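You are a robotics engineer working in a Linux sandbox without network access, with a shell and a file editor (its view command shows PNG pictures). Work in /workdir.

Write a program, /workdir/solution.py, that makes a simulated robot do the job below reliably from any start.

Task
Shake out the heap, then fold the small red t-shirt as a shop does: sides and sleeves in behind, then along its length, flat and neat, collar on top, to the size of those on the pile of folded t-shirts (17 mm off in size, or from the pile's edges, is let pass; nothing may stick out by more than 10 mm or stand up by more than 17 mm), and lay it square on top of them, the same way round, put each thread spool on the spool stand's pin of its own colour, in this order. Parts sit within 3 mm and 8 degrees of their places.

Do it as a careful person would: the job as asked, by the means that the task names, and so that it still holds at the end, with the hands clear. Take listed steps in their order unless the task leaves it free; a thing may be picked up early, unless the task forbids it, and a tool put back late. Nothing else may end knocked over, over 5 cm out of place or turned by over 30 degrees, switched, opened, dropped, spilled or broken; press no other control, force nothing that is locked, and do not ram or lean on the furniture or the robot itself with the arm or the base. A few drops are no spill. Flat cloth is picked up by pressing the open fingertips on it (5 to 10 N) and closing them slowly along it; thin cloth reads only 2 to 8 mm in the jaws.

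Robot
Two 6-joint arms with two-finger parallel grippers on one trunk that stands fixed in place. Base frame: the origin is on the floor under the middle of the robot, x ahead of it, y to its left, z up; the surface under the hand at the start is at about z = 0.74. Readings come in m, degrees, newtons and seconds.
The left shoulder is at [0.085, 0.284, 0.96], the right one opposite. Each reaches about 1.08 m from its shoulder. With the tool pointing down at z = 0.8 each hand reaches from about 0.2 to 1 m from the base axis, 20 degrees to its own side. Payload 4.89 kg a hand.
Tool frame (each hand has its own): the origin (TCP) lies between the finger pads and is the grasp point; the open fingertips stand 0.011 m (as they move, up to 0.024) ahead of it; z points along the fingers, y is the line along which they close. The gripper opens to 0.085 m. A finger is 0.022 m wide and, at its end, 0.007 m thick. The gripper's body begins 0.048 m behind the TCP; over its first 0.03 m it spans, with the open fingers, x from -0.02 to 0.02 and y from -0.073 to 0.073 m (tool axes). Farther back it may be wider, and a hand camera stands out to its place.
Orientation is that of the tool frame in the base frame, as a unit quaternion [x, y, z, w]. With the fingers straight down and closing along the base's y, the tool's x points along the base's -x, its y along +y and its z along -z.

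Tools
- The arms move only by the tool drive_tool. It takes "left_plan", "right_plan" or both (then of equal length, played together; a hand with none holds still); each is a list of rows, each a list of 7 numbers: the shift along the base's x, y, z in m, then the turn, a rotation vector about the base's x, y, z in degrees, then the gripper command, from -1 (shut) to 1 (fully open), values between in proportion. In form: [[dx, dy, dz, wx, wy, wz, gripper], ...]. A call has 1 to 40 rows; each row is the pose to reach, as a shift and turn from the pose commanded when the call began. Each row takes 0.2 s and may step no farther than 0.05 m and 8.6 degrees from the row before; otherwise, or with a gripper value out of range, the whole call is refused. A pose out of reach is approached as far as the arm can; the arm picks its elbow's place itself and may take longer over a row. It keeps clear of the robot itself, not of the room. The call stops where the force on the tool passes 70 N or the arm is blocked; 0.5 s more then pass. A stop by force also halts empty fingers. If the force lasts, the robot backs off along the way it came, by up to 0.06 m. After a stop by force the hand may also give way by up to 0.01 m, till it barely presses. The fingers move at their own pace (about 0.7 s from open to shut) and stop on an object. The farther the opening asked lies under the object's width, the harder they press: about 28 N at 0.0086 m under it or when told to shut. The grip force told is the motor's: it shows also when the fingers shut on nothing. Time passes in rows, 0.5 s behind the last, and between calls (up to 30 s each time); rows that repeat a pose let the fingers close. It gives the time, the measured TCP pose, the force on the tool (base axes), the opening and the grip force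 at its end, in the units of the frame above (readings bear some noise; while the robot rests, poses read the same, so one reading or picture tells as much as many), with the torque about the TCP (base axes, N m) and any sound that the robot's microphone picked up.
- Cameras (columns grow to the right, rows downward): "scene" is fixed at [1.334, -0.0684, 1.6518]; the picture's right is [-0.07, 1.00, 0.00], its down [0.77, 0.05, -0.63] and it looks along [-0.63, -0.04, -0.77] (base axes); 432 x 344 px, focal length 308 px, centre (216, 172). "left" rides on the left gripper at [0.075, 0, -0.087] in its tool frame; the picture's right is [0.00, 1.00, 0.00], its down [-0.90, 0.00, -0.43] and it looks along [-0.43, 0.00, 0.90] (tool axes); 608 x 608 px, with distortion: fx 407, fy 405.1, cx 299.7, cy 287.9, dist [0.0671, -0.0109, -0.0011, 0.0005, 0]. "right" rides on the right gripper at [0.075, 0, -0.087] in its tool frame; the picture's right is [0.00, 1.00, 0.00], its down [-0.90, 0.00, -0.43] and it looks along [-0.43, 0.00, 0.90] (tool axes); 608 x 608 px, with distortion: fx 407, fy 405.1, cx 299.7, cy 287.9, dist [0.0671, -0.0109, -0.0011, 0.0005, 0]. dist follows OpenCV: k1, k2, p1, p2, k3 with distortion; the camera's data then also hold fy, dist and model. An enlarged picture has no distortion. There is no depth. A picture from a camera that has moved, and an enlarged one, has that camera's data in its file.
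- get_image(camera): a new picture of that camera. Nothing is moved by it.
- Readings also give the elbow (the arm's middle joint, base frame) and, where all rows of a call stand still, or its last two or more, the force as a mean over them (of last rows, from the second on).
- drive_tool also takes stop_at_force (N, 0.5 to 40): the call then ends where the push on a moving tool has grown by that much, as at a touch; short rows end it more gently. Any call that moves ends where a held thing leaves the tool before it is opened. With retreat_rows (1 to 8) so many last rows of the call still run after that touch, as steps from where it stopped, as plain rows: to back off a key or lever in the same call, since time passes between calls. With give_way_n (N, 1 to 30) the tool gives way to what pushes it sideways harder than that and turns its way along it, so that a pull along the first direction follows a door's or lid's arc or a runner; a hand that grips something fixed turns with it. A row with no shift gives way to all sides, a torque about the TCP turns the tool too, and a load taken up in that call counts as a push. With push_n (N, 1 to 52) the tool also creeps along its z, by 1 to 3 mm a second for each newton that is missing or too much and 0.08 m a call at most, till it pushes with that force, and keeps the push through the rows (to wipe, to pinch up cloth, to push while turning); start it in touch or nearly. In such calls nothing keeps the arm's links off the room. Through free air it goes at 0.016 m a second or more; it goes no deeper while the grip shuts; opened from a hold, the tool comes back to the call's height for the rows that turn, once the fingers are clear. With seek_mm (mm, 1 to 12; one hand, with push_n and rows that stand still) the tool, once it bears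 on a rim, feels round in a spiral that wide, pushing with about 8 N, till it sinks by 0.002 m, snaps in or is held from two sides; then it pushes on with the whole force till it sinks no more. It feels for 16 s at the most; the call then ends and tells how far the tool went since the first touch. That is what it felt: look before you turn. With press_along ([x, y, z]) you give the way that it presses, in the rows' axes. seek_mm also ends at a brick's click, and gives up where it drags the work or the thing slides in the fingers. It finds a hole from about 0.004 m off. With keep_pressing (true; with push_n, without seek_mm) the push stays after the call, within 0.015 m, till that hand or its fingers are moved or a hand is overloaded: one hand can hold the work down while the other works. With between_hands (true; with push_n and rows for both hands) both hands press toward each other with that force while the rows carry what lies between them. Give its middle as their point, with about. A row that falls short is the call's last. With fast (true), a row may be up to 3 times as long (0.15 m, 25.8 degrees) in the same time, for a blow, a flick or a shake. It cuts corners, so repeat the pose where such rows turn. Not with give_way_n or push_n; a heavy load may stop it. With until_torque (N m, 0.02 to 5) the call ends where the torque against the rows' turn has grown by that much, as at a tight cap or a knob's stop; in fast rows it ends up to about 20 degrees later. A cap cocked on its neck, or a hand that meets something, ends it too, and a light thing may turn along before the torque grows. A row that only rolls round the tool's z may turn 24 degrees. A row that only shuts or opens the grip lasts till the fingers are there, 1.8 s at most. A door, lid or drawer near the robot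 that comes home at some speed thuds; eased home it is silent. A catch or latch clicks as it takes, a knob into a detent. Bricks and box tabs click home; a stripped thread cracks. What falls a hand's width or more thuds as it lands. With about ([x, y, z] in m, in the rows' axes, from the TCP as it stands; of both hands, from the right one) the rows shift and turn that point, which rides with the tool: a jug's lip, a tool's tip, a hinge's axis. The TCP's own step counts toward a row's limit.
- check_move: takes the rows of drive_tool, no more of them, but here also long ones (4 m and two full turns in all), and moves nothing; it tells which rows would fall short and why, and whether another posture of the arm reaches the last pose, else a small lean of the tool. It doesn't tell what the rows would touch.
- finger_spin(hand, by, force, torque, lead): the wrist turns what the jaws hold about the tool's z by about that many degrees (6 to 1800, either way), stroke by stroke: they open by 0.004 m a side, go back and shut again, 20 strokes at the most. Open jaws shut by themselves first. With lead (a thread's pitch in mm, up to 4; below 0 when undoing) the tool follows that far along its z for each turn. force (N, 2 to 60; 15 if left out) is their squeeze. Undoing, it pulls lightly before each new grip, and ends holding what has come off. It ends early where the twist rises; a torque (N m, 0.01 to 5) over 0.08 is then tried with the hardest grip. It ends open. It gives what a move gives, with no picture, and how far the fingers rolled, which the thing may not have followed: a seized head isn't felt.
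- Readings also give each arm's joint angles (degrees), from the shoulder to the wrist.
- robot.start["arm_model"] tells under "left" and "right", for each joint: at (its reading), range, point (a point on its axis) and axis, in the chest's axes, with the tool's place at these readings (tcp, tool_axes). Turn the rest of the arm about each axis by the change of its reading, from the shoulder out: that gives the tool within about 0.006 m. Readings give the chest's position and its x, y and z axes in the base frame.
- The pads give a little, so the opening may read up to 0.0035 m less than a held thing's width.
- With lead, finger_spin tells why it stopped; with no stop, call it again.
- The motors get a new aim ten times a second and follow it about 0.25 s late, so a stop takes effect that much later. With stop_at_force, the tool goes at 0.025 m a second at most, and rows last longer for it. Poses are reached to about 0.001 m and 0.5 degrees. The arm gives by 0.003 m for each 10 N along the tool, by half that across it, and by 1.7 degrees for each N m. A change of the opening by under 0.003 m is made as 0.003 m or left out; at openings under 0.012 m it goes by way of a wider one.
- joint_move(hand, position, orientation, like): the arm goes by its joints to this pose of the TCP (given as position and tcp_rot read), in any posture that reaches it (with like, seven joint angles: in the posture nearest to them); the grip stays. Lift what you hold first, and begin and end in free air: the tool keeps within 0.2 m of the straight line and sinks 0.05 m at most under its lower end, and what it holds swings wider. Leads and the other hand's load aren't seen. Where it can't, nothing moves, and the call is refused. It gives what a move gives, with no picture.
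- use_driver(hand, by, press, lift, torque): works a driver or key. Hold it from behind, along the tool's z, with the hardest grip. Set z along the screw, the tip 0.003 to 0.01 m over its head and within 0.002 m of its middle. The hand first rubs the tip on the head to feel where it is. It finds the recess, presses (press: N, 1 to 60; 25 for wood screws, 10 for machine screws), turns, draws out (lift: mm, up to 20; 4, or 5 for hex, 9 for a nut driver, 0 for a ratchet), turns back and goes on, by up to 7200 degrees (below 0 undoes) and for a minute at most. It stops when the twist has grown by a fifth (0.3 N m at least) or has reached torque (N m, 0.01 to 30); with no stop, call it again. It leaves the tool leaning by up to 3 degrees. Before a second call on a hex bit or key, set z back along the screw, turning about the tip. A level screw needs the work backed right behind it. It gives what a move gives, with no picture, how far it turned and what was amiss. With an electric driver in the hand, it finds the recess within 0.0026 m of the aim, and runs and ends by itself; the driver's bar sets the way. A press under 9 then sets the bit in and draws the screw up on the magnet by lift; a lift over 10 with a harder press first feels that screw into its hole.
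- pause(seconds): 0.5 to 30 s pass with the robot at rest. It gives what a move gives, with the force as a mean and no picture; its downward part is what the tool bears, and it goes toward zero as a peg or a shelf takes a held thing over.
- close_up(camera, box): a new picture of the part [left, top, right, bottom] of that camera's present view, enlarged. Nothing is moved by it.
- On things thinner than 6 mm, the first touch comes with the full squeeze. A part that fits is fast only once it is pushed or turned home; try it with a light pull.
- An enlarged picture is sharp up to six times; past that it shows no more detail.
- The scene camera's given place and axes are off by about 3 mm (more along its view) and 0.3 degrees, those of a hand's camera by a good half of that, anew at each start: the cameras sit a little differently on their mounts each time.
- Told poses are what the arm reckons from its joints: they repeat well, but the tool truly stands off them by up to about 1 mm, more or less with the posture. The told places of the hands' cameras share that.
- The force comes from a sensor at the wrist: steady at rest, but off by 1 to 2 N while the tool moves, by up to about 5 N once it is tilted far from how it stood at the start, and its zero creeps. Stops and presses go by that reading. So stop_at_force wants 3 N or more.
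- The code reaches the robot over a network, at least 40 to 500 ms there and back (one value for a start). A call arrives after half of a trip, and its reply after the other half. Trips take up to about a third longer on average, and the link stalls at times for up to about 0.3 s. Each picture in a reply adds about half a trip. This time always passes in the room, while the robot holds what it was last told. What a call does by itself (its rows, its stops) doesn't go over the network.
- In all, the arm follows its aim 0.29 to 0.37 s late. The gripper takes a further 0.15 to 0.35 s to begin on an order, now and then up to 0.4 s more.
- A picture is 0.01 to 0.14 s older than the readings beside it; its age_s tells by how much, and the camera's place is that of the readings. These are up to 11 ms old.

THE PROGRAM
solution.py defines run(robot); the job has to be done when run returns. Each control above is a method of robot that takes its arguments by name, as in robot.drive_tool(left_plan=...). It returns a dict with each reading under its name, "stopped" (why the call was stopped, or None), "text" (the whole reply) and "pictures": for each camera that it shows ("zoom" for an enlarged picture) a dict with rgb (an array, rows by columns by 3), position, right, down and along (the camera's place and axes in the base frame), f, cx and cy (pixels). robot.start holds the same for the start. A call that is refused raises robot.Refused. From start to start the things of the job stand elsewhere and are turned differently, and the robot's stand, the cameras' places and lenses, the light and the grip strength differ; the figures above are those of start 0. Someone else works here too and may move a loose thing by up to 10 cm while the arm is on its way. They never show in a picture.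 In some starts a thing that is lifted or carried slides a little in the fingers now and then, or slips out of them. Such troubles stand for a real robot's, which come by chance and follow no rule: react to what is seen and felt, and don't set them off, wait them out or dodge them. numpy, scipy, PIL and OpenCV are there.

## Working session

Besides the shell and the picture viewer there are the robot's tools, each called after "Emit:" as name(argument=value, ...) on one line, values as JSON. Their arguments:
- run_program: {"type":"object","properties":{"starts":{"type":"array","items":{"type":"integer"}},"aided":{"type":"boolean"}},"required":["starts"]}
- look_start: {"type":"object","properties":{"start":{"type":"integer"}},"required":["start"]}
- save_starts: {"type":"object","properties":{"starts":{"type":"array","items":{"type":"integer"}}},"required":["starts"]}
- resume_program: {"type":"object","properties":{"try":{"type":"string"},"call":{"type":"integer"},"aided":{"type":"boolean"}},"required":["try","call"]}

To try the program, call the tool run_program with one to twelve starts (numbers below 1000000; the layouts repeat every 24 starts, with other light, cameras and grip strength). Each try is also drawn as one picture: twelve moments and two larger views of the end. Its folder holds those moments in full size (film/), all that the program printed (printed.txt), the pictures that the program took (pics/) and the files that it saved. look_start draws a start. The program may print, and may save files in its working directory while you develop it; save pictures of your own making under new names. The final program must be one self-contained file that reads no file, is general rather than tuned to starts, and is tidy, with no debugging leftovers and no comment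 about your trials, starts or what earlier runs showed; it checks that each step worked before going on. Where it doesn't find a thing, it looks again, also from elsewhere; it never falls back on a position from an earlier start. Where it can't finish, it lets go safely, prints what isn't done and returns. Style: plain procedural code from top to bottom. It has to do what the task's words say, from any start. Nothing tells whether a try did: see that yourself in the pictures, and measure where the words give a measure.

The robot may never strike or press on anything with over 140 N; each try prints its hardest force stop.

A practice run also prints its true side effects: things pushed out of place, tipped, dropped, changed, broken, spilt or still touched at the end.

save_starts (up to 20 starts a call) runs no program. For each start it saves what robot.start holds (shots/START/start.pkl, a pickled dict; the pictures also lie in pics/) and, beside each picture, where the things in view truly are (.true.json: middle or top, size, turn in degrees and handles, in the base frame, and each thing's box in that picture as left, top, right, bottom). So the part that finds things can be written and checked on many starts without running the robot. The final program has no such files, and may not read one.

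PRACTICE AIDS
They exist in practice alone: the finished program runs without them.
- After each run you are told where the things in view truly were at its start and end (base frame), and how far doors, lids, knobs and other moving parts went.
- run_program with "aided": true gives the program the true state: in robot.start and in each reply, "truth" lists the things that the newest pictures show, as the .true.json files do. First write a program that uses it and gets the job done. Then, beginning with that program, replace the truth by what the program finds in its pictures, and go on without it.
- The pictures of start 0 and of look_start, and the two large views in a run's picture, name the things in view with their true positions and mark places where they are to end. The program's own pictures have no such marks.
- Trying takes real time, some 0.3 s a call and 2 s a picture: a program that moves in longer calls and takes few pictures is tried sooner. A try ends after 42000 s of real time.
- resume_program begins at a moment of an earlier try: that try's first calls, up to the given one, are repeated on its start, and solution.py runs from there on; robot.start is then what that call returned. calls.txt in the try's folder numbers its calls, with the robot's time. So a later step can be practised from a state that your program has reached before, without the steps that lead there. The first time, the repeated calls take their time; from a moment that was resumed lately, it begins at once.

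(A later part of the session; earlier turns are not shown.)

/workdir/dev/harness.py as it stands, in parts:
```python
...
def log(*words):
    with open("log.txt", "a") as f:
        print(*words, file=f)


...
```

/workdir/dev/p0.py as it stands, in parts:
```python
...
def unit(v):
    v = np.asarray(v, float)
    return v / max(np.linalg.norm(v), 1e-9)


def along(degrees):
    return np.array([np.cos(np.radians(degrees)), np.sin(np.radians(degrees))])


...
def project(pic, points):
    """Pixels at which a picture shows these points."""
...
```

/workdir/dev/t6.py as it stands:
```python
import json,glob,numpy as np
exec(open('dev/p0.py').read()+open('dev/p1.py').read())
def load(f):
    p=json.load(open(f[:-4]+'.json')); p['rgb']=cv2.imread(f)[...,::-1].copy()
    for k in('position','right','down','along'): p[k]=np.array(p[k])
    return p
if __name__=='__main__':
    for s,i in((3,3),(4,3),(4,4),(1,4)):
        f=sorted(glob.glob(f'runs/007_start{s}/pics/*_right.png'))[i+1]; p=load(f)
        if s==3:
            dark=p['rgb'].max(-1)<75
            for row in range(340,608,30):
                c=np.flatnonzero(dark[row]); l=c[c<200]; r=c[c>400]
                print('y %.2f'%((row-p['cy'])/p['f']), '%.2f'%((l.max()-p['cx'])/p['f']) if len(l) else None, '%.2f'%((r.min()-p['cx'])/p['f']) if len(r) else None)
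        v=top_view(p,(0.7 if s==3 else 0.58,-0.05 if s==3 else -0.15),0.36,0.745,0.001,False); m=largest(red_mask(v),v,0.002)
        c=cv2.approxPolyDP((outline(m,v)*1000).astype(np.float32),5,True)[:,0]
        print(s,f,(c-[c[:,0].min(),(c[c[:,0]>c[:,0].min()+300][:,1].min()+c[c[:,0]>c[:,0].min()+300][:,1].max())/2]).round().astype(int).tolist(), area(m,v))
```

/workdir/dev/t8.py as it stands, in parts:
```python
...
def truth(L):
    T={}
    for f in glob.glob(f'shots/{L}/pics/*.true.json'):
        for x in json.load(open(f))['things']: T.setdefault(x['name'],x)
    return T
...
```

```bash
cd /workdir; cat > dev/t9.py <<'E'
exec(open('dev/t8.py').read().split("if __name__=='__main__':\n  offs")[0])
offs={'yellow':(-0.0405,-0.055),'orange':(-0.0405,0),'red':(-0.0405,0.055),'blue':(0,-0.0275),'green':(0,0.0275),'black':(0.0405,-0.055),'purple':(0.0405,0.055)}
from collections import defaultdict
D=defaultdict(list)
def samp(p,pts):
    uv=project(p,np.array(pts)); 
    if (uv<3).any() or (uv>604).any() or (uv[:,1]>345).any(): return None
    c=np.median(p['rgb'][uv[:,1].round().astype(int),uv[:,0].round().astype(int)].astype(float),0)+6
    return [np.log(c[0]/c[1]),np.log(c[1]/c[2]),c.max()-6]
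for d in sorted(glob.glob('runs/010_*'))+sorted(glob.glob('shots/*')):
    s=int(re.findall(r'\d+',d)[-1]); T=truth(s%24); b=np.array(T['grey sewing board']['centre'][:2]); st=b+[0.086,0]
    for f in sorted(glob.glob(d+'/pics/*_left.png')):
        p=load(f)
        def add(k,pts):
            x=samp(p,pts)
            if x: D[k].append(x)
        for k,o in offs.items(): add('disc '+k,[[*(st+o+0.012*along(a)),0.761] for a in range(0,360,30)])
        add('stand',[[*(st+[0.04,y]),0.761] for y in(-0.02,0,0.02)])
        add('table',[[*(b+[x,-0.2]),0.74] for x in(-0.05,0,0.05)])
        add('board',[[*(b+[0.01,y]),0.749] for y in(-0.02,0,0.02)])
        for n,x in T.items():
            if 'spool' not in n or 'stand' in n: continue
            c=np.array(x['centre']); e=p['position']-c
            if x['tilt']>45: add('lying '+n.split()[0],[c+0.012*unit(e)+[dx,dy,0] for dx in(-.003,.003) for dy in(-.003,.003)])
            else:
                add('top',[[*(c[:2]+0.008*along(a)),c[2]+0.018] for a in range(0,360,30)])
                if np.hypot(*e[:2])/e[2]>0.55: add('side '+n.split()[0],[c+[*(0.012*unit(e[:2])),dz] for dz in(-0.004,0,0.004)])
for k in sorted(D,key=lambda k:k.split()[::-1]):
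    x=np.array(D[k]); print('%-14s n=%3d'%(k,len(x)),' a',np.percentile(x[:,0],[3,50,97]).round(2),' b',np.percentile(x[:,1],[3,50,97]).round(2),' v',np.percentile(x[:,2],[3,50,97]).round())
E
python3 dev/t9.py
```

```text
disc black     n= 50  a [0.05 0.1  0.17]  b [0.02 0.09 0.18]  v [34. 78. 96.]
side black     n=  2  a [0.03 0.04 0.04]  b [0.17 0.17 0.17]  v [42. 48. 55.]
disc blue      n= 61  a [-0.51 -0.21 -0.03]  b [-0.53 -0.33 -0.03]  v [ 81. 154. 210.]
lying blue     n=  7  a [-0.42 -0.38 -0.35]  b [-0.52 -0.48 -0.45]  v [ 92. 126. 135.]
board          n= 68  a [0.04 0.08 0.12]  b [0.06 0.08 0.14]  v [125. 172. 209.]
disc green     n= 61  a [-0.62 -0.43 -0.23]  b [0.47 0.58 0.81]  v [ 74. 122. 150.]
lying green    n=  5  a [-0.57 -0.51 -0.46]  b [0.48 0.52 0.57]  v [122. 129. 134.]
side green     n=  1  a [-0.62 -0.62 -0.62]  b [0.68 0.68 0.68]  v [118. 118. 118.]
disc orange    n= 66  a [0.34 0.55 0.79]  b [0.33 0.74 1.46]  v [145. 216. 255.]
lying orange   n= 17  a [0.41 0.54 0.68]  b [0.57 0.71 0.99]  v [209. 241. 255.]
side orange    n= 15  a [0.67 0.72 0.77]  b [0.77 0.96 1.15]  v [ 86. 122. 181.]
disc purple    n= 50  a [0.38 0.46 0.54]  b [-0.68 -0.53 -0.31]  v [ 77. 114. 147.]
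lying purple   n=  2  a [0.36 0.41 0.46]  b [-0.61 -0.59 -0.57]  v [139. 140. 141.]
side purple    n= 14  a [0.41 0.45 0.51]  b [-0.74 -0.62 -0.53]  v [ 81. 104. 152.]
disc red       n= 58  a [0.78 1.1  1.31]  b [0.09 0.17 0.36]  v [135. 169. 213.]
lying red      n=  3  a [1.1  1.1  1.15]  b [0.08 0.08 0.08]  v [169. 169. 170.]
side red       n=  1  a [1.27 1.27 1.27]  b [0.23 0.23 0.23]  v [150. 150. 150.]
stand          n= 50  a [0.3  0.33 0.42]  b [0.4  0.46 0.55]  v [141. 196. 235.]
table          n= 32  a [-0.1  -0.08 -0.04]  b [0.11 0.13 0.17]  v [157. 180. 219.]
top            n=211  a [0.1  0.21 0.28]  b [0.26 0.34 0.44]  v [181. 222. 255.]
disc yellow    n= 66  a [0.   0.16 0.29]  b [0.22 0.88 1.74]  v [161. 244. 255.]
lying yellow   n=  3  a [0.21 0.32 0.36]  b [1.15 1.53 1.56]  v [131. 136. 211.]
```

```bash
cd /workdir; ls; ls dev; cat dev/mk.sh; cat dev/p0.py
```

```text
dev
pics
runs
shots
solution.py
start0
view
base.py
cam.py
e1.py
e2.py
e3.py
e4.py
e5.py
e6.py
e7.py
endstate.py
fake.py
grid.py
harness.py
mk.sh
mont.py
p0.py
p1.py
p2.py
piles.json
sheet.py
stages.py
t1.py
t2.py
t3.py
t4.py
t5.py
t6.py
t7.py
t8.py
t9.py
cd /workdir; (cat dev/p0.py dev/p1.py dev/p2.py dev/harness.py; echo "_PILE = $(cat dev/piles.json)"; cat dev/$1.py) > solution.py
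"""Shake out, fold and stack the red t-shirt, then put the thread spools on their pins."""
import cv2
import numpy as np
from scipy.spatial.transform import Rotation

HANDS = ("left", "right")
SIDE = {"left": 1, "right": -1}
TABLE = 0.74
LAYER = 0.004  # thickness of one layer of cloth
OPEN = 0.085
CAMERA = np.array([0.075, 0.0, -0.087])  # place of a hand's camera in the tool frame

robot = None
aim = {}  # hand -> commanded pose: x, y, z, yaw, lean along x, lean along y, opening
base = {}  # hand -> foot of the arm
reading = {}  # the newest reply


class Stuck(Exception):
    """A step could not be done."""


# ---------------------------------------------------------------- poses and reach

def unit(v):
    v = np.asarray(v, float)
    return v / max(np.linalg.norm(v), 1e-9)


def along(degrees):
    return np.array([np.cos(np.radians(degrees)), np.sin(np.radians(degrees))])


def bearing(v):
    return float(np.degrees(np.arctan2(v[1], v[0])))


def wrap(degrees, period=360):
    return (degrees + period / 2) % period - period / 2


def pose(xy, z, yaw=0.0, lean=(0.0, 0.0), width=OPEN):
    """Fingers down, turned by yaw, their tips swung by lean (degrees towards x and y)."""
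    return np.array([xy[0], xy[1], z, yaw, lean[0], lean[1], width], float)


def moved(p, dx=0.0, dy=0.0, dz=0.0, width=None):
    p = p + np.array([dx, dy, dz, 0, 0, 0, 0])
    if width is not None:
        p[6] = width
    return p


def rotation(p):
    lean = Rotation.from_rotvec([p[5], -p[4], 0], degrees=True)
    return lean * Rotation.from_euler("z", p[3], degrees=True) * Rotation.from_quat([0, 1, 0, 0])


def fingers(p):
    return rotation(p).apply([0, 0, 1])


def tip_length(width):
    """How far the fingertips stand ahead of the TCP at this opening."""
    return 0.024 - 0.05715 + np.sqrt(0.05715 ** 2 - (width / 2 - 0.0055) ** 2)


def tips_at(xy, z, yaw=0.0, lean=(0.0, 0.0), width=0.0):
    """The pose with the lowest edge of the fingertips at height z over xy."""
    p = pose(xy, z + 0.011 * np.sin(np.radians(np.hypot(*lean))), yaw, lean, width)
    p[:3] -= fingers(p) * tip_length(width)
    return p


def measured(hand):
    """The pose that the hand reports, with its yaw counted on from the commanded one."""
    turn = Rotation.from_quat(reading[hand + "_tcp_rot"])
    z = turn.apply([0, 0, 1])
    lean = unit(z[:2]) * np.degrees(np.arccos(np.clip(-z[2], -1, 1)))
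    place = reading[hand + "_position"]
    p = pose(place, place[2], 0, lean, reading[hand + "_width"])
    upright = Rotation.from_rotvec([-lean[1], lean[0], 0], degrees=True) * turn
    before = aim[hand][3] if hand in aim else 0.0
    p[3] = before + wrap(bearing(-upright.apply([1, 0, 0])) - before)
    return p


def reachable(hand, p):
    """Whether the arm (elbow up, 0.425 and 0.392 m long) takes this pose with some room to spare."""
    z = fingers(p)
    wrist = p[:3] - 0.242 * z - base[hand]
    radius = np.hypot(*wrist[:2])
    if radius < 0.22:
        return False
    heading = bearing(wrist) + SIDE[hand] * np.degrees(np.arcsin(0.134 / radius))
    across = np.append(along(heading + 90), 0)
    forearm_end = wrist - 0.1 * unit(np.cross(z, across)) + SIDE[hand] * 0.134 * across
    return 0.2 < np.linalg.norm(forearm_end) < 0.8 and abs(p[3] - heading) < 168


# ---------------------------------------------------------------- moving

def note(reply):
    reading.clear()
    reading.update(reply)
    return reply


def force(hand):
    return np.array(reading[hand + "_contact_force"], float)


def line(start, end, step=0.045, rows=1):
    """Rows from one pose to another; step is in metres a row."""
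    turn = abs(end[3] - start[3]) + np.linalg.norm(end[4:6] - start[4:6])
    rows = max(rows, int(np.ceil(np.linalg.norm(end[:3] - start[:3]) / step)), int(np.ceil(turn / 8.2)))
    return [start + (end - start) * k / rows for k in range(1, rows + 1)]


def route(hand, poses, step=0.045):
    rows = []
    for p in poses:
        rows += line(rows[-1] if rows else aim[hand], p, step)
    return rows


def play(tracks, **options):
    """Play rows (hand -> list of poses) together. Tells whether they ran to their end."""
    count = max(len(rows) for rows in tracks.values())
    for first in range(0, count, 40):
        plans = {}
        for hand, rows in tracks.items():
            rows = (list(rows) + [rows[-1]] * count)[first:min(first + 40, count)]
            back = rotation(aim[hand]).inv()
            plans[hand + "_plan"] = [
                [float(v) for v in (*(p[:3] - aim[hand][:3]), *(rotation(p) * back).as_rotvec(degrees=True),
                                    np.clip(2 * p[6] / OPEN - 1, -1, 1))] for p in rows]
            aim[hand] = rows[-1].copy()
        note(robot.drive_tool(**plans, **options))
        whole = not reading["stopped"]
        for hand in tracks:
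            now = measured(hand)
            now[:3] -= 0.00045 * force(hand) * (np.linalg.norm(force(hand)) > 3)
            off = np.linalg.norm(now[:3] - aim[hand][:3])
            askew = np.degrees((rotation(now) * rotation(aim[hand]).inv()).magnitude())
            if off > 0.012 or askew > 4:
                whole = False
            if not whole or "push_n" in options or (off > 0.002 and np.linalg.norm(force(hand)) < 3):
                aim[hand][:3] = now[:3]
            if askew > 1 and not whole:
                aim[hand][3:6] = now[3:6]
        if not whole:
            return False
    return True


def move(goals, step=0.045, rows=1, **options):
    """Move the hands (hand -> pose) in straight lines, arriving together."""
    rows = max(len(line(aim[hand], p, step, rows)) for hand, p in goals.items())
    return play({hand: line(aim[hand], p, step, rows) for hand, p in goals.items()}, **options)


# ---------------------------------------------------------------- seeing

def project(pic, points):
    """Pixels at which a picture shows these points."""
    d = np.asarray(points, float) - pic["position"]
    depth = np.maximum(d @ pic["along"], 1e-3)
    x, y = np.clip(d @ pic["right"] / depth, -1.5, 1.5), np.clip(d @ pic["down"] / depth, -1.5, 1.5)
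    if pic.get("dist") is not None:
        k1, k2, p1, p2, k3 = pic["dist"]
        r2 = x * x + y * y
        k = 1 + r2 * (k1 + r2 * (k2 + r2 * k3))
        x, y = x * k + 2 * p1 * x * y + p2 * (r2 + 2 * x * x), y * k + p1 * (r2 + 2 * y * y) + 2 * p2 * x * y
    return np.stack([pic["cx"] + pic["f"] * x, pic["cy"] + pic.get("fy", pic["f"]) * y], -1)


def top_view(pic, centre, half, z=TABLE, res=0.001, hand=True):
    """The picture laid on the level plane at z. Rows run along x, columns along y."""
    origin = np.asarray(centre[:2], float) - half
    steps = [np.arange(int(2 * h / res)) * res for h in np.broadcast_to(half, 2)]
    xy = np.stack(np.meshgrid(*steps, indexing="ij"), -1) + origin
    uv = project(pic, np.dstack([xy, np.full(xy.shape[:2], z)])).astype(np.float32)
    rows, columns = pic["rgb"].shape[:2]
    seen = (uv[..., 0] > 1) & (uv[..., 0] < columns - 2) & (uv[..., 1] > 1) & (uv[..., 1] < rows - 2)
    if hand:  # the open fingers hide the lower corners
        x, y = (uv[..., 0] - pic["cx"]) / pic["f"], (uv[..., 1] - pic["cy"]) / pic["f"]
        seen &= (y < 0.14) | ((np.abs(x) < 0.325 + 0.42 * np.maximum(y - 0.27, 0)) & (y < 0.68))
    rgb = cv2.remap(pic["rgb"], uv[..., 0], uv[..., 1], cv2.INTER_LINEAR)
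    return {"rgb": rgb, "seen": seen, "xy": xy, "origin": origin, "res": res, "pic": pic}


def tints(rgb):
    """Redness, yellowness and brightness, the first two free of shading."""
    c = cv2.GaussianBlur(rgb.astype(np.float32), (0, 0), 0.8) + 6
    return np.log(c[..., 0] / c[..., 1]), np.log(c[..., 1] / c[..., 2]), c.max(-1)


def table_mask(view):
    red, yellow, bright = tints(view["rgb"])
    return (red > -0.3) & (red < 0.16) & (yellow > 0.02) & (yellow < 0.4) & (bright > 55) & view["seen"]


def red_mask(view):
    red, yellow, bright = tints(view["rgb"])
    return (red > 0.28) & (yellow < 0.2 + 0.3 * red) & (bright > 45) & view["seen"]


def yellow_mask(view):
    red, yellow, bright = tints(view["rgb"])
    return (yellow > 0.48) & (red > 0.02) & (red < 0.1 + 0.4 * yellow) & (bright > 60) & view["seen"]


def disc(radius):
    return cv2.getStructuringElement(cv2.MORPH_ELLIPSE, (2 * int(radius) + 1,) * 2)


def largest(mask, view, neck=0.004):
    """The largest patch of a mask with its holes filled; bridges thinner than twice neck are cut."""
    mask = cv2.morphologyEx(mask.astype(np.uint8), cv2.MORPH_OPEN, disc(neck / view["res"]))
    contours = cv2.findContours(mask, cv2.RETR_EXTERNAL, cv2.CHAIN_APPROX_NONE)[0]
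    patch = np.zeros_like(mask)
    if contours:
        cv2.drawContours(patch, [max(contours, key=cv2.contourArea)], 0, 1, -1)
    return patch > 0


def outline(mask, view):
    contour = max(cv2.findContours(mask.astype(np.uint8), cv2.RETR_EXTERNAL, cv2.CHAIN_APPROX_NONE)[0], key=len)
    return contour[:, 0, ::-1] * view["res"] + view["origin"]


def area(mask, view):
    return mask.sum() * view["res"] ** 2


def picture(camera):
    return robot.get_image(camera=camera)["pictures"][camera]


def viewing(hand, xy, height, yaw=0.0):
    """A pose whose camera sees xy from that height, as nearly from above as the arm can."""
    outward = unit(np.asarray(xy[:2]) - base[hand][:2])
    for slant in sorted(range(-40, 60, 2), key=abs):
        p = pose(xy, TABLE + height, yaw, slant * outward - 12.5 * along(yaw))
        p[:2] -= outward * height * np.tan(np.radians(slant))
        p[:3] -= rotation(p).apply(CAMERA)
        if reachable(hand, p):
            return p
    raise Stuck("a place on the table is out of the cameras' reach")
```

```bash
cd /workdir; cat dev/p1.py dev/p2.py
```

```text
# ---------------------------------------------------------------- the table and what is on it

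def find_table():
    """Outline of the table top, and rough places of the heap and the pile, from the scene camera."""
    view = top_view(picture("scene"), (0.75, 0.0), np.array([0.65, 1.1]), TABLE, 0.004, hand=False)
    top = largest(table_mask(view), view, 0.012)
    if area(top, view) < 0.2:
        return None
    rows, columns = (np.flatnonzero(top.sum(axis) > share * top.sum(axis).max()) for axis, share in ((1, 0.3), (0, 0.25)))
    low, high = view["xy"][rows[0], columns[0]], view["xy"][rows[-1], columns[-1]]
    inside = np.all((view["xy"] > low) & (view["xy"] < high), -1)
    heap = largest(red_mask(view) & inside, view, 0.016)
    pile = largest(yellow_mask(view) & inside, view, 0.03)
    if area(heap, view) < 0.004 or area(pile, view) < 0.015:
        return None
    eye = view["pic"]["position"]
    lowered = lambda xy, height: xy + (eye[:2] - xy) * height / (eye[2] - TABLE)
    return {"low": low, "high": high, "heap": lowered(view["xy"][heap].mean(0), 0.04),
            "pile": lowered(view["xy"][pile].mean(0), 0.04)}


def on_table(view, room):
    return (view["xy"][..., 0] > room["low"][0] - 0.005) & (view["xy"][..., 0] < room["low"][0] + 0.69) & \
           (view["xy"][..., 1] > room["low"][1] - 0.005)


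def see_shirt(pic, centre, room):
    view = top_view(pic, centre, 0.36, TABLE + 0.003)
    mask = largest(red_mask(view) & on_table(view, room), view, 0.002)
    if area(mask, view) < 0.008:
        return None
    view["mask"] = mask
    view["edge"] = outline(mask, view)
    view["points"] = view["xy"][mask]
    view["whole"] = not (cv2.dilate(mask.astype(np.uint8), disc(4)).astype(bool) & ~view["seen"]).any()
    return view


def look_at_shirt(hand, centre, room, height):
    """The shirt's outline from above; where it isn't seen whole, from a better place."""
    for _ in range(4):
        move({hand: viewing(hand, centre, height)})
        shirt = see_shirt(picture(hand), centre, room)
        if shirt and shirt["whole"]:
            return shirt
        if shirt:
            centre = (shirt["edge"].min(0) + shirt["edge"].max(0)) / 2
        height = min(height + 0.05, 0.56)
    if shirt:
        return shirt
    raise Stuck("the shirt is not to be seen")


def farthest_tips(shirt, inset):
    """Grip points at the two tips of the outline that lie farthest apart, the left one first."""
    hull = cv2.convexHull(shirt["edge"].astype(np.float32))[:, 0].astype(float)
    gaps = np.linalg.norm(hull[:, None] - hull[None], axis=-1)
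    spots = []
    for tip in hull[list(np.unravel_index(gaps.argmax(), gaps.shape))]:
        near = shirt["points"][np.linalg.norm(shirt["points"] - tip, axis=1) < 0.04]
        spots.append(tip + inset * unit(near.mean(0) - tip))
    return sorted(spots, key=lambda spot: -spot[1])


# ---------------------------------------------------------------- handling cloth

def reaching(hand, xy, z, yaws, width=0.0):
    """Tips at xy, z with one of these yaws or near it, leaning about the closing line as the reach takes."""
    for turn in sorted(range(-90, 91, 10), key=abs):
        for lean in sorted(range(-32, 51, 2), key=abs):
            for yaw in yaws:
                p = tips_at(xy, z, yaw + turn, -lean * along(yaw + turn), width)
                if reachable(hand, p) and reachable(hand, moved(p, dz=0.05)):
                    return p
    raise Stuck("the cloth lies out of the %s hand's reach" % hand)


def pinch(spots, shifts=None):
    """Press the fingertips on the cloth (hand -> pose) and shut them. Tells which hands hold cloth."""
    tracks = {}
    for hand, p in spots.items():
        tracks[hand] = route(hand, [moved(p, dz=0.05), moved(p, dz=0.012)]) + [moved(p, dz=0.004), p]
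    play(tracks)
    tracks = {}
    for hand, p in spots.items():
        shut = moved(p, *(shifts or {}).get(hand, (0, 0)), width=0.0)
        shut[:3] -= fingers(p) * (tip_length(0.0) - tip_length(p[6]) + 0.001)
        tracks[hand] = line(aim[hand], shut, rows=V.get("close", 2))
    play(tracks)
    return [hand for hand in spots if reading[hand + "_width"] > 0.0015]


def in_reach(hand, xy, z, yaw, lean=(0.0, 0.0), width=0.0):
    """Tips at xy, z, swung outward as far as the reach takes."""
    outward = unit(np.asarray(xy) - base[hand][:2])
    for extra in sorted(range(-50, 90), key=abs):
        p = tips_at(xy, z, yaw, np.asarray(lean) + extra * outward, width)
        if reachable(hand, p):
            return p
    return tips_at(xy, z, yaw, lean, width)


def tips(hand):
    return aim[hand][:3] + fingers(aim[hand]) * tip_length(aim[hand][6])


def stepped(hand, poses, start=None, longest=0.048):
    """The poses as rows, with rows put in between where a step is too long."""
    rows = []
    for p in poses:
        rows += line(rows[-1] if rows else aim[hand] if start is None else start, p, longest)
    return rows


def together(paths, longest=0.048, **options):
    """Play paths (hand -> equally many poses) so that the hands pass their poses at the same time."""
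    tracks = {hand: [] for hand in paths}
    for poses in zip(*paths.values()):
        starts = [tracks[hand][-1] if tracks[hand] else aim[hand] for hand in paths]
        rows = max(len(line(a, b, longest)) for a, b in zip(starts, poses))
        for hand, a, b in zip(paths, starts, poses):
            tracks[hand] += line(a, b, longest, rows)
    return play(tracks, **options)


def letting_go(p, width=0.03, rise=0.07):
    return [moved(p, width=width), moved(p, dz=rise, width=width)]


def abreast(x, y, z, gap, lean=0.0):
    """Poses of both hands side by side, closing along x."""
    return {hand: in_reach(hand, (x, y + SIDE[hand] * gap / 2), z, -90 * SIDE[hand], (lean, 0)) for hand in HANDS}


def both(poses):
    return {hand: [p[hand] for p in poses] for hand in HANDS}


def shake(x, y, z, gap):
    beats = [abreast(x + dx, y, z + dz, gap) for dx, dz in [(0.04, 0.04), (-0.04, -0.02)] * 2 + [(0.0, 0.0)]]
    together(both(beats), 0.14, fast=True)


def lay_out(start, end, y, length, gap):
    """Lower what hangs from both hands, drawing it along the table from x = start to end, and let go."""
    path = []
    for k in np.linspace(0, 1, 9):
        path.append(abreast(start + (end - start) * k, y, TABLE + 0.008 + length * (1 - k) * (1 + 0.3 * k), gap))
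    paths = both(path)
    together({hand: p + [p[-1]] + letting_go(p[-1]) for hand, p in paths.items()})


def hem_corners(shirt):
    edge = shirt["edge"]
    far = edge[edge[:, 0] > edge[:, 0].max() - 0.1]
    return [far[(far @ np.array([1, SIDE[hand]])).argmax()] for hand in HANDS]


def wiping(hand, way, reach=0.03):
    """Poses that open the fingers and draw them off along way, over the edge that they held."""
    p, tip = aim[hand], tips(hand)
    off = in_reach(hand, tip[:2] + reach * np.asarray(way), tip[2] - 0.002, p[3], p[4:6] * 0.8, 0.016)
    return [moved(p, width=0.016), off, in_reach(hand, tip[:2] + reach * np.asarray(way), tip[2] + 0.06, p[3], p[4:6] * 0.6, 0.016)]


def straight(points):
    """Middle and direction of the line that most of the points lie on."""
    vx, vy, x, y = cv2.fitLine(points.astype(np.float32), cv2.DIST_L1, 0, 1e-4, 1e-4).ravel()
    return np.array([x, y], float), np.array([vx, vy], float) * np.sign(vx)


def measure(shirt):
    """Axes (u towards the hem, v to the left), and the corners of a shirt that lies collar nearest."""
    edge, u = shirt["edge"], np.array([1.0, 0.0])
    for _ in range(3):
        a, b = edge @ u, edge @ [-u[1], u[0]]
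        body = (a > a.max() - 0.45 * np.ptp(a)) & (a < a.max() - 0.12 * np.ptp(a))
        sides = {hand: straight(edge[body & (SIDE[hand] * (b - b[body].mean()) > 0)]) for hand in HANDS}
        u = unit(sides["left"][1] + sides["right"][1])
    v = np.array([-u[1], u[0]])
    middle = (sides["left"][0] + sides["right"][0]) / 2
    collar = middle + u * ((edge - middle) @ u).min()
    upper = edge[(edge - collar) @ u < 0.5 * np.ptp(edge @ u)]
    return {"u": u, "v": v, "collar": collar, "sides": sides, "length": np.ptp(edge @ u),
            "width": (sides["left"][0] - sides["right"][0]) @ v,
            "hem": {hand: edge[(edge @ (u + SIDE[hand] * v)).argmax()] for hand in HANDS},
            "cuff": {hand: upper[(upper @ (SIDE[hand] * v - 0.2 * u)).argmax()] for hand in HANDS}}


def top_edge(shirt, shape, offset):
    """The point of the shoulders' edge at this offset from the middle line."""
    edge = shirt["edge"] - shape["collar"]
    edge = edge[np.abs(edge @ shape["v"] - offset) < 0.004]
    return shape["collar"] + edge[(edge @ shape["u"]).argmin()]


def turning(hand, spot, start, end, height, t, lean):
    """The pose at share t of a fold that carries the cloth from start over to end."""
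    half = np.linalg.norm(end - start) / 2
    slack = 1 - V.get("slack", 0.13) * np.sin(np.pi * t) ** 0.5 * (1 + 0.4 * np.sin(2 * np.pi * t) ** 2)
    xy = (start + end) / 2 + (start - end) / 2 * np.cos(np.pi * t) * slack
    z = TABLE + 0.003 + half * np.sin(np.pi * t) * slack + height * t
    return in_reach(hand, xy, z, spot[3], spot[4:6] * (1 - t) + lean)
```

```bash
cd /workdir; cat dev/harness.py; cat dev/e6.py
```

```text
# ======================= development harness
import time as _time
V = {}
_B = {(705,290,994):0,(605,190,898):1,(505,390,798):2,(755,340,1033):3,(605,240,877):4,(505,390,797):5,(655,240,943):6,(505,290,772):7,(705,290,1026):8,(555,140,846):9,(605,340,926):10,(705,340,1000):11,(655,240,983):12,(655,390,929):13,(605,290,919):14,(705,290,1020):15,(705,290,1001):16,(505,390,778):17,(655,240,974):18,(655,240,946):19,(455,40,741):20,(655,340,980):21,(655,340,971):22,(505,390,815):23}


_COR = {0: [-0.345, 0.155], 1: [-0.405, 0.055], 2: [-0.245, 0.305], 3: [-0.275, 0.195], 4: [-0.375, 0.115], 5: [-0.215, 0.245], 6: [-0.345, 0.115], 7: [-0.315, 0.145], 8: [-0.285, 0.145], 9: [-0.455, -0.005], 10: [-0.245, 0.195], 11: [-0.305, 0.205], 12: [-0.385, 0.105], 13: [-0.165, 0.305], 14: [-0.345, 0.155], 15: [-0.325, 0.155], 16: [-0.295, 0.155], 17: [-0.245, 0.255], 18: [-0.365, 0.155], 19: [-0.365, 0.115], 20: [-0.555, -0.085], 21: [-0.285, 0.205], 22: [-0.285, 0.255], 23: [-0.205, 0.245]}


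def log(*words):
    with open("log.txt", "a") as f:
        print(*words, file=f)


class Spy:
    def __init__(s, r):
        s.r, s.start, s.Refused, s.n, s.truth = r, r.start, r.Refused, 0, r.start.get("truth")

    def __getattr__(s, name):
        def call(**kw):
            t0 = _time.time()
            out = getattr(s.r, name)(**kw)
            s.n += 1
            msg = "#%d %s t=%s real=%.0f" % (s.n, name, out.get("time_s"), _time.time() - t0)
            if name == "drive_tool":
                msg += " rows=%d" % len(kw.get("left_plan") or kw.get("right_plan"))
                for h in HANDS:
                    if h + "_plan" in kw:
                        msg += " %s%s w=%.4f F=%s" % (h[0], out[h + "_position"], out[h + "_width"], out[h + "_contact_force"])
                extra = [l for l in out["text"].split("\n") if not l.startswith(("left_", "right_", "chest", "time_s", "left joints", "right joints"))]
                msg += " " + " ".join(extra)[:300]
            else:
                msg += " " + str(kw)[:80]
                if name not in ("get_image", "close_up"):
                    msg += " -> " + " ".join(l for l in out["text"].split("\n") if not l.startswith(("left_", "right_", "chest", "time_s")))[:600] + " keys " + str(list(out) if name == "check_move" else "")
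            if name == "get_image" and out.get("truth"):
                s.truth = out["truth"]
                for x in out["truth"]:
                    if "red t-" in x["name"]:
                        msg += "\n   TRUTH own %s neck %s open %s top %s corners %s" % (x["own_corners"], x["neck"], x["lies_open"], x["top_z"], x["corners"])
            log(msg)
            return out
        return call


def layout(r):
    t = r.start.get("truth")
    if not t:
        return None
    try:
        b = [x for x in t if "board" in x["name"]][0]["centre"]
        c = [x for x in t if "red t-" in x["name"]][0]["centre"]
    except IndexError:
        return None
    return _B.get((round(b[0] * 1000), round(b[1] * 1000), round(c[0] * 1000)))


def true_shirt():
    return [x for x in robot.truth if "red t-" in x["name"]][0]


def peek(tag, centre, half=0.3):
    pic = robot.start["pictures"]["scene"]
    c = np.array(centre, float)
    uv = project(pic, c)
    r = half * pic["f"] / ((c - pic["position"]) @ pic["along"])
    box = [max(0, uv[0] - r), max(0, uv[1] - 0.8 * r), min(432, uv[0] + r), min(344, uv[1] + 0.8 * r)]
    try:
        z = robot.close_up(camera="scene", box=[int(b) for b in box])["pictures"]["zoom"]
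        cv2.imwrite("k_%s.png" % tag, z["rgb"][..., ::-1])
    except robot.Refused as e:
        log("peek refused", e)


def keep(tag, view, marks=()):
    im = view["rgb"].copy()
    im[~view["seen"]] //= 2
    for m in marks:
        q = (np.asarray(m[:2]) - view["origin"]) / view["res"]
        cv2.circle(im, (int(q[1]), int(q[0])), 4, (0, 0, 255), 1)
    cv2.imwrite("k_%s.png" % tag, im[..., ::-1])


def setup(r):
    global robot
    robot = Spy(r)
    note(r.start)
    for hand in HANDS:
        aim[hand] = measured(hand)
        if aim[hand][6] < 0.013:
            aim[hand][6] = 0.0
        base[hand] = np.array(r.start["chest position"]) + np.array([0.06, 0.42 * SIDE[hand], 0])


def run(r):
    setup(r)
    L = layout(r)
    k = [0, 1, 2, 3, 4, 5, 7, 8, 9, 10, 13, 20].index(L)
    V.update(close=2, delta=[0, 30, 50][k % 3], over=k // 3 % 2 == 0, half=0.15 if k < 6 else 0.17, slide=k % 2 == 0, two=L in (2, 5), pat=k % 4 < 2)
    log("layout", L, V)
    b = [x for x in r.start["truth"] if "board" in x["name"]][0]["centre"]
    near = b[0] - 0.225
    lo, hi = _COR[L]
    yc = (lo + hi) / 2
    cx = max(near + 0.025, 0.35)
    room = find_table()
    away = pose((0.45, max(yc + 0.42, 0.25)), 1.05)
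    move({"left": away})

    def see(tag, x=None, h=0.54, y=None):
        c = (cx + 0.19 if x is None else x, yc if y is None else y)
        move({"left": away, "right": viewing("right", c, h)})
        s = see_shirt(picture("right"), c, room)
        keep(tag, s)
        return s

    shirt = look_at_shirt("right", room["heap"], room, 0.40)
    a, bb = farthest_tips(shirt, 0.014)
    yaw = bearing(a - base["right"][:2])
    p = reaching("right", a, TABLE + 0.002, [yaw], 0.035)
    move({"right": moved(p, dz=0.14)})
    log("held", pinch({"right": p}))
    goal = np.array([min(near + 0.40, 0.85), yc + 0.10])
    mid = np.array([a[0] - 0.02, a[1] + 0.18])
    path = [moved(aim["right"], dz=0.015), in_reach("right", mid, TABLE + 0.02, yaw), in_reach("right", goal, TABLE + 0.01, yaw)]
    together({"right": path + [path[-1]] + letting_go(path[-1], rise=0.12)})
    shirt = look_at_shirt("right", goal + [0.04, -0.11], room, 0.40)
    a, bb = farthest_tips(shirt, 0.014)
    keep("1dragged", shirt, [a, bb])
    spots = {"left": reaching("left", a, TABLE + 0.002, [bearing(bb - a)], 0.035), "right": reaching("right", bb, TABLE + 0.002, [bearing(a - bb)], 0.035)}
    move({h: moved(p, dz=0.14) for h, p in spots.items()})
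    log("held", pinch(spots))
    x = min(cx + 0.3, 0.8)
    together({h: [moved(aim[h], dz=0.04), p] for h, p in abreast(x, yc, TABLE + 0.35, 0.36).items()})
    move(abreast(x, yc, TABLE + 0.35, 0.47), step=0.01, stop_at_force=3.5)
    gap = tips("left")[1] - tips("right")[1] - 0.012
    narrow = min(gap, hi - lo - 0.06)
    shake(x, yc, TABLE + 0.35, gap)
    pts = [(cx + 0.35, 0.31, gap), (cx + 0.31, 0.285, gap)] + [(cx + 0.26 - 0.23 * t, 0.01 + 0.25 * (1 - t), gap if t < 0.6 else narrow) for t in np.linspace(0, 1, 6)]
    paths = both([abreast(x, yc, TABLE + h, g) for x, h, g in pts])
    together({h: p + [p[-1]] + letting_go(p[-1]) for h, p in paths.items()})
    shirt = see("3laid", h=0.48)

    a, bb = hem_corners(shirt)
    v = unit(a - bb)
    u = np.array([v[1], -v[0]])
    pa, pb = a - 0.022 * v - 0.010 * u, bb + 0.022 * v - 0.010 * u
    spots = {"left": reaching("left", pa, TABLE + 0.001, [bearing(-v)], 0.03), "right": reaching("right", pb, TABLE + 0.001, [bearing(v)], 0.03)}
    move({h: moved(p, dz=0.1) for h, p in spots.items()})
    log("held", pinch(spots))
    gap = np.linalg.norm(pa - pb) + 0.003
    x0 = max(cx - 0.12, 0.24)
    h0 = 0.27 if near > 0.37 else 0.385
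    x0 = near - 0.06 if near > 0.37 else x0
    together(both([abreast(cx + 0.2, yc, TABLE + 0.2, gap), abreast(cx + 0.05, yc, TABLE + 0.43, gap), abreast(x0, yc, TABLE + 0.43, gap), abreast(x0, yc, TABLE + h0, gap)]))
    end = cx + 0.395
    ts = np.linspace(0, 1, 7)[1:]
    together(both([abreast(x0 + (end - x0) * min(1, 1.1 * t - 0.1 * t ** 4), yc, TABLE + 0.012 + (h0 - 0.012) * (1 - t) * (1 + 0.35 * t), gap, -30 * t) for t in ts]), 0.14, fast=True)
    together({h: wiping(h, (1, 0)) for h in HANDS})
    shirt = see("4flat")

    shape = measure(shirt)
    u, v = shape["u"], shape["v"]
    pts = {h: top_edge(shirt, shape, SIDE[h] * V["half"]) + 0.009 * u for h in HANDS}
    spots = {h: reaching(h, pts[h], TABLE + 0.001, [bearing(u) - 90 * SIDE[h] + 15 * SIDE[h] * 0], 0.03) for h in HANDS}
    move({h: moved(p, dz=0.1) for h, p in spots.items()})
    log("held", pinch(spots))
    way = [(0.04, 0.06, 0.3), (0.12, 0.15, 1), (0.21, 0.20, 1)] + [(0.30, 0.17, 1), (0.30, 0.17, 1), (0.23, 0.195, 1)] * V["over"] + [(0.19, 0.17, 1), (0.15, 0.135, 0.8), (0.11, 0.095, 0.4), (0.07, 0.06, 0), (0.03, 0.03, 0), (-0.008, 0.012, 0)]
    paths = {h: [in_reach(h, pts[h] + d * u + SIDE[h] * 0.003 * v, TABLE + z, spots[h][3] - SIDE[h] * V["delta"] * w, 36 * np.clip(1.2 - d / 0.1, 0, 1) * u * (j > 3)) for j, (d, z, w) in enumerate(way)] for h in HANDS}
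    n = 6 if V["over"] else 3
    together({h: p[:n] for h, p in paths.items()})
    peek("5hang", (cx + 0.2, yc, 0.83), 0.27)
    together({h: p[n:] for h, p in paths.items()})
    together({h: wiping(h, -u) for h in HANDS})
    shirt = see("6flat")

    W = 0.172

    def side_fold(shirt, own, other):
        s = SIDE[own]
        shape = measure(shirt)
        u, v, o = shape["u"], shape["v"], shape["collar"]
        log("shape", {k: shape[k] for k in ("length", "width")}, "u", bearing(u), "cuff", {h: np.round([(c - o) @ u, (c - o) @ v], 3) for h, c in shape["cuff"].items()})
        if s > 0:
            crease = o + W / 2 * v
        else:
            e = shirt["edge"]
            a, b = (e - o) @ u, (e - o) @ v
            crease, u = straight(e[(a > 0.05) & (a < a.max() - 0.04) & (b > b.max() - 0.06)])
            v = np.array([-u[1], u[0]])
            crease = crease - (W + 0.004) * v
        starts = {other: shape["cuff"][own] + 0.005 * u - s * 0.014 * v, own: shape["hem"][own] - 0.018 * u - s * 0.008 * v}
        keep("7spots%d" % s, shirt, list(starts.values()))
        ends = {h: p - 2 * ((p - crease) @ v) * v for h, p in starts.items()}
        spots = {h: reaching(h, p, TABLE + 0.001, [bearing(u)], 0.028) for h, p in starts.items()}
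        height = {other: 0.013 if s > 0 else 0.02, own: 0.013}
        at = lambda h, t, lean: turning(h, spots[h], starts[h], ends[h], height[h], t, s * lean * v)
        move({other: moved(spots[other], dz=0.08), own: pose(starts[own] + s * 0.16 * v - 0.08 * u, 1.0)})
        log("held", pinch({other: spots[other]}))
        together({other: [at(other, 0.05, 5), in_reach(other, starts[other] - s * 0.05 * v, TABLE + 0.05, spots[other][3], s * 32 * v)]})
        move({own: moved(spots[own], dz=0.06)})
        log("held", pinch({own: spots[own]}))
        ts = np.linspace(0, 1, 10)[1:]
        first = aim[other].copy()
        paths = {own: [at(own, t, 38 * t) for t in ts], other: [at(other, max(t, 0.2), 32 + 6 * t) for t in ts]}
        paths["left" if s < 0 else "right"][0] = (first + paths[other][1]) / 2
        if not together(paths):
            log("SHORT")
        peek("7fold%d" % s, (cx + 0.19, yc, 0.75), 0.27)
        together({h: wiping(h, -s * v) for h in HANDS})
        together({h: [in_reach(h, tips(h)[:2] + (h == own) * s * 0.2 * v, 0.92, aim[h][3])] for h in HANDS})
        return shape

    shape = side_fold(shirt, "left", "right")
    shirt = see("8one")
    u, v, o = shape["u"], shape["v"], shape["collar"]
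    shift = 0.06
    while o[1] + 0.09 + shift < hi - 0.012 and not reachable("left", tips_at(shape["cuff"]["right"] + [0, shift], TABLE, 0, (0, 0), 0.03)):
        shift += 0.01
    log("shift", shift)
    e = shirt["edge"]
    def left_edge(a):
        q = e[np.abs((e - o) @ u - a) < 0.004]
        return q[(q @ v).argmax()]
    if V["slide"]:
        pts = {"left": left_edge(0.33) - 0.03 * v, "right": left_edge(0.09) - 0.03 * v}
        spots = {h: in_reach(h, p, TABLE + 0.022, 0, (0, 0), 0.0) for h, p in pts.items()}
        move({h: moved(p, dz=0.06) for h, p in spots.items()})
        move(spots)
        play({h: [spots[h]] * 4 for h in HANDS}, push_n=4)
        play({h: line(aim[h], moved(aim[h], dy=shift), 0.015) for h in HANDS}, push_n=4)
        move({h: moved(aim[h], dz=0.08) for h in HANDS})
    else:
        pts = {"left": left_edge(0.34) - 0.008 * v, "right": left_edge(0.08) - 0.008 * v}
        spots = {h: reaching(h, p, TABLE + 0.002, [bearing(u)], 0.03) for h, p in pts.items()}
        move({h: moved(p, dz=0.08) for h, p in spots.items()})
        log("held", pinch(spots))
        together({h: [moved(aim[h], dz=0.01), in_reach(h, pts[h] + [0, shift], TABLE + 0.012, spots[h][3], (0, -12))] for h in HANDS})
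        together({h: wiping(h, (0, 1), 0.02) for h in HANDS})
    shirt = see("9shifted", y=yc + shift - 0.06)
    side_fold(shirt, "right", "left")
    yc += shift
    strip = see("Astrip", h=0.5)

    shape = measure(strip)
    u, v, o = shape["u"], shape["v"], shape["collar"]
    log("strip", shape["length"], shape["width"])
    fold = 0.221
    starts = {h: shape["hem"][h] - SIDE[h] * 0.022 * v - 0.009 * u for h in HANDS}
    ends = {h: p - (2 * ((p - o) @ u - fold) + 0.004) * u for h, p in starts.items()}
    spots = {}
    for h in HANDS:
        spots[h] = reaching(h, starts[h], TABLE + 0.0015, [bearing(u) - 90 * SIDE[h]], 0.03)
        if np.hypot(*spots[h][4:6]) < 12:
            spots[h] = tips_at(starts[h], TABLE + 0.0005, spots[h][3], -SIDE[h] * 12 * v, 0.03)
    move({h: moved(p, dz=0.08) for h, p in spots.items()})
    log("held", pinch(spots))
    together({h: [turning(h, spots[h], starts[h], ends[h], 0.026, t, t * (35 * u - SIDE[h] * 14 * v)) for t in np.linspace(0, 1, 12)[1:]] for h in HANDS})
    peek("Bfold", (cx + 0.15, yc, 0.75), 0.22)
    together({h: wiping(h, -u) for h in HANDS})
    packet = see("Cpacket", cx + 0.11, 0.42)

    def pat(centre, u, top, n=10):
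        v = np.array([-u[1], u[0]])
        for a in (-0.085, -0.03, 0.03, 0.085):
            p = in_reach("right", centre + a * u, top + 0.065, bearing(u), (0, 0), OPEN)
            move({"right": p})
            move({"right": moved(p, dz=-0.025)})
            move({"right": moved(p, dz=-0.062)}, stop_at_force=n)
            log("pat z", round(tips("right")[2] - top, 4), force("right"))
            move({"right": p})

    if V["pat"]:
        pat(packet["points"].mean(0), u, TABLE)
        packet = see("Dpatted", cx + 0.11, 0.42)
    pts = np.c_[(packet["points"] - o) @ u, (packet["points"] - o) @ v]
    top, bottom = np.percentile(pts[:, 0], [0.7, 99.5])
    sides = np.percentile(pts[pts[:, 0] > bottom - 0.08][:, 1], [99, 1])
    log("packet", bottom - top, sides[0] - sides[1])
    px, py, pa = _PILE[str(L)]
    up, vp = along(pa), along(pa + 90)
    hands = HANDS if V["two"] else ("right",)
    offs = {h: SIDE[h] * 0.065 * V["two"] for h in hands}
    vee = {h: -SIDE[h] * 16.0 * V["two"] for h in hands}
    yaw = {h: -90 * SIDE[h] if V["two"] else -90 for h in hands}
    spots = {h: in_reach(h, o + (bottom - 0.016) * u + (sides.mean() + offs[h]) * v, TABLE + 0.006, bearing(u) + yaw[h], -22 * u + vee[h] * v, 0.055) for h in hands}
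    for h in hands:
        spots[h][2] += 0.0275 * np.sin(np.radians(abs(spots[h][4:6] @ u))) - 0.003 - 0.011 * np.sin(np.radians(np.hypot(*spots[h][4:6]))) * (not V["two"])
    move({h: moved(p, dz=0.08) for h, p in spots.items()})
    log("held", pinch(spots))
    together({h: [in_reach(h, tips(h)[:2] - 0.05 * u, TABLE + 0.12, aim[h][3], -15 * u + vee[h] * v), in_reach(h, tips(h)[:2] - 0.12 * u, TABLE + 0.31, aim[h][3], vee[h] * v)] for h in hands})
    peek("Ehang", (*tips("right")[:2], 0.92), 0.2)
    end = np.array([px, py]) - 0.096 * up
    way = [(0.27, 0.27), (0.27, 0.215), (0.22, 0.195), (0.17, 0.16), (0.125, 0.12), (0.08, 0.075), (0.04, 0.04), (0.015, 0.022), (0, 0.016)]
    paths = {h: [in_reach(h, end + s * up + offs[h] * vp, 0.782 + z, pa + yaw[h], 35 * min(1, j / 6) * up + vee[h] * vp) for j, (s, z) in enumerate(way)] for h in hands}
    together({h: p[:1] + p[:1] * 2 for h, p in paths.items()})
    together({h: p[1:] for h, p in paths.items()})
    peek("Flaid", (px, py, 0.79), 0.2)
    together({h: [moved(aim[h], width=0.03), moved(aim[h], *(-0.035 * up), 0.006, 0.03), moved(aim[h], *(-0.05 * up), 0.08, 0.03)] for h in hands})
    move({"left": away, "right": viewing("right", (px, py), 0.4)})
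    keep("Gtop", top_view(picture("right"), (px, py), 0.2, 0.805))
    peek("Hend", (px, py, 0.79), 0.2)
    pat(np.array([px, py]), up, 0.782)
    move({"right": viewing("right", (px, py), 0.4)})
    keep("Itop", top_view(picture("right"), (px, py), 0.2, 0.805))
    peek("Jend", (px, py, 0.79), 0.2)
```

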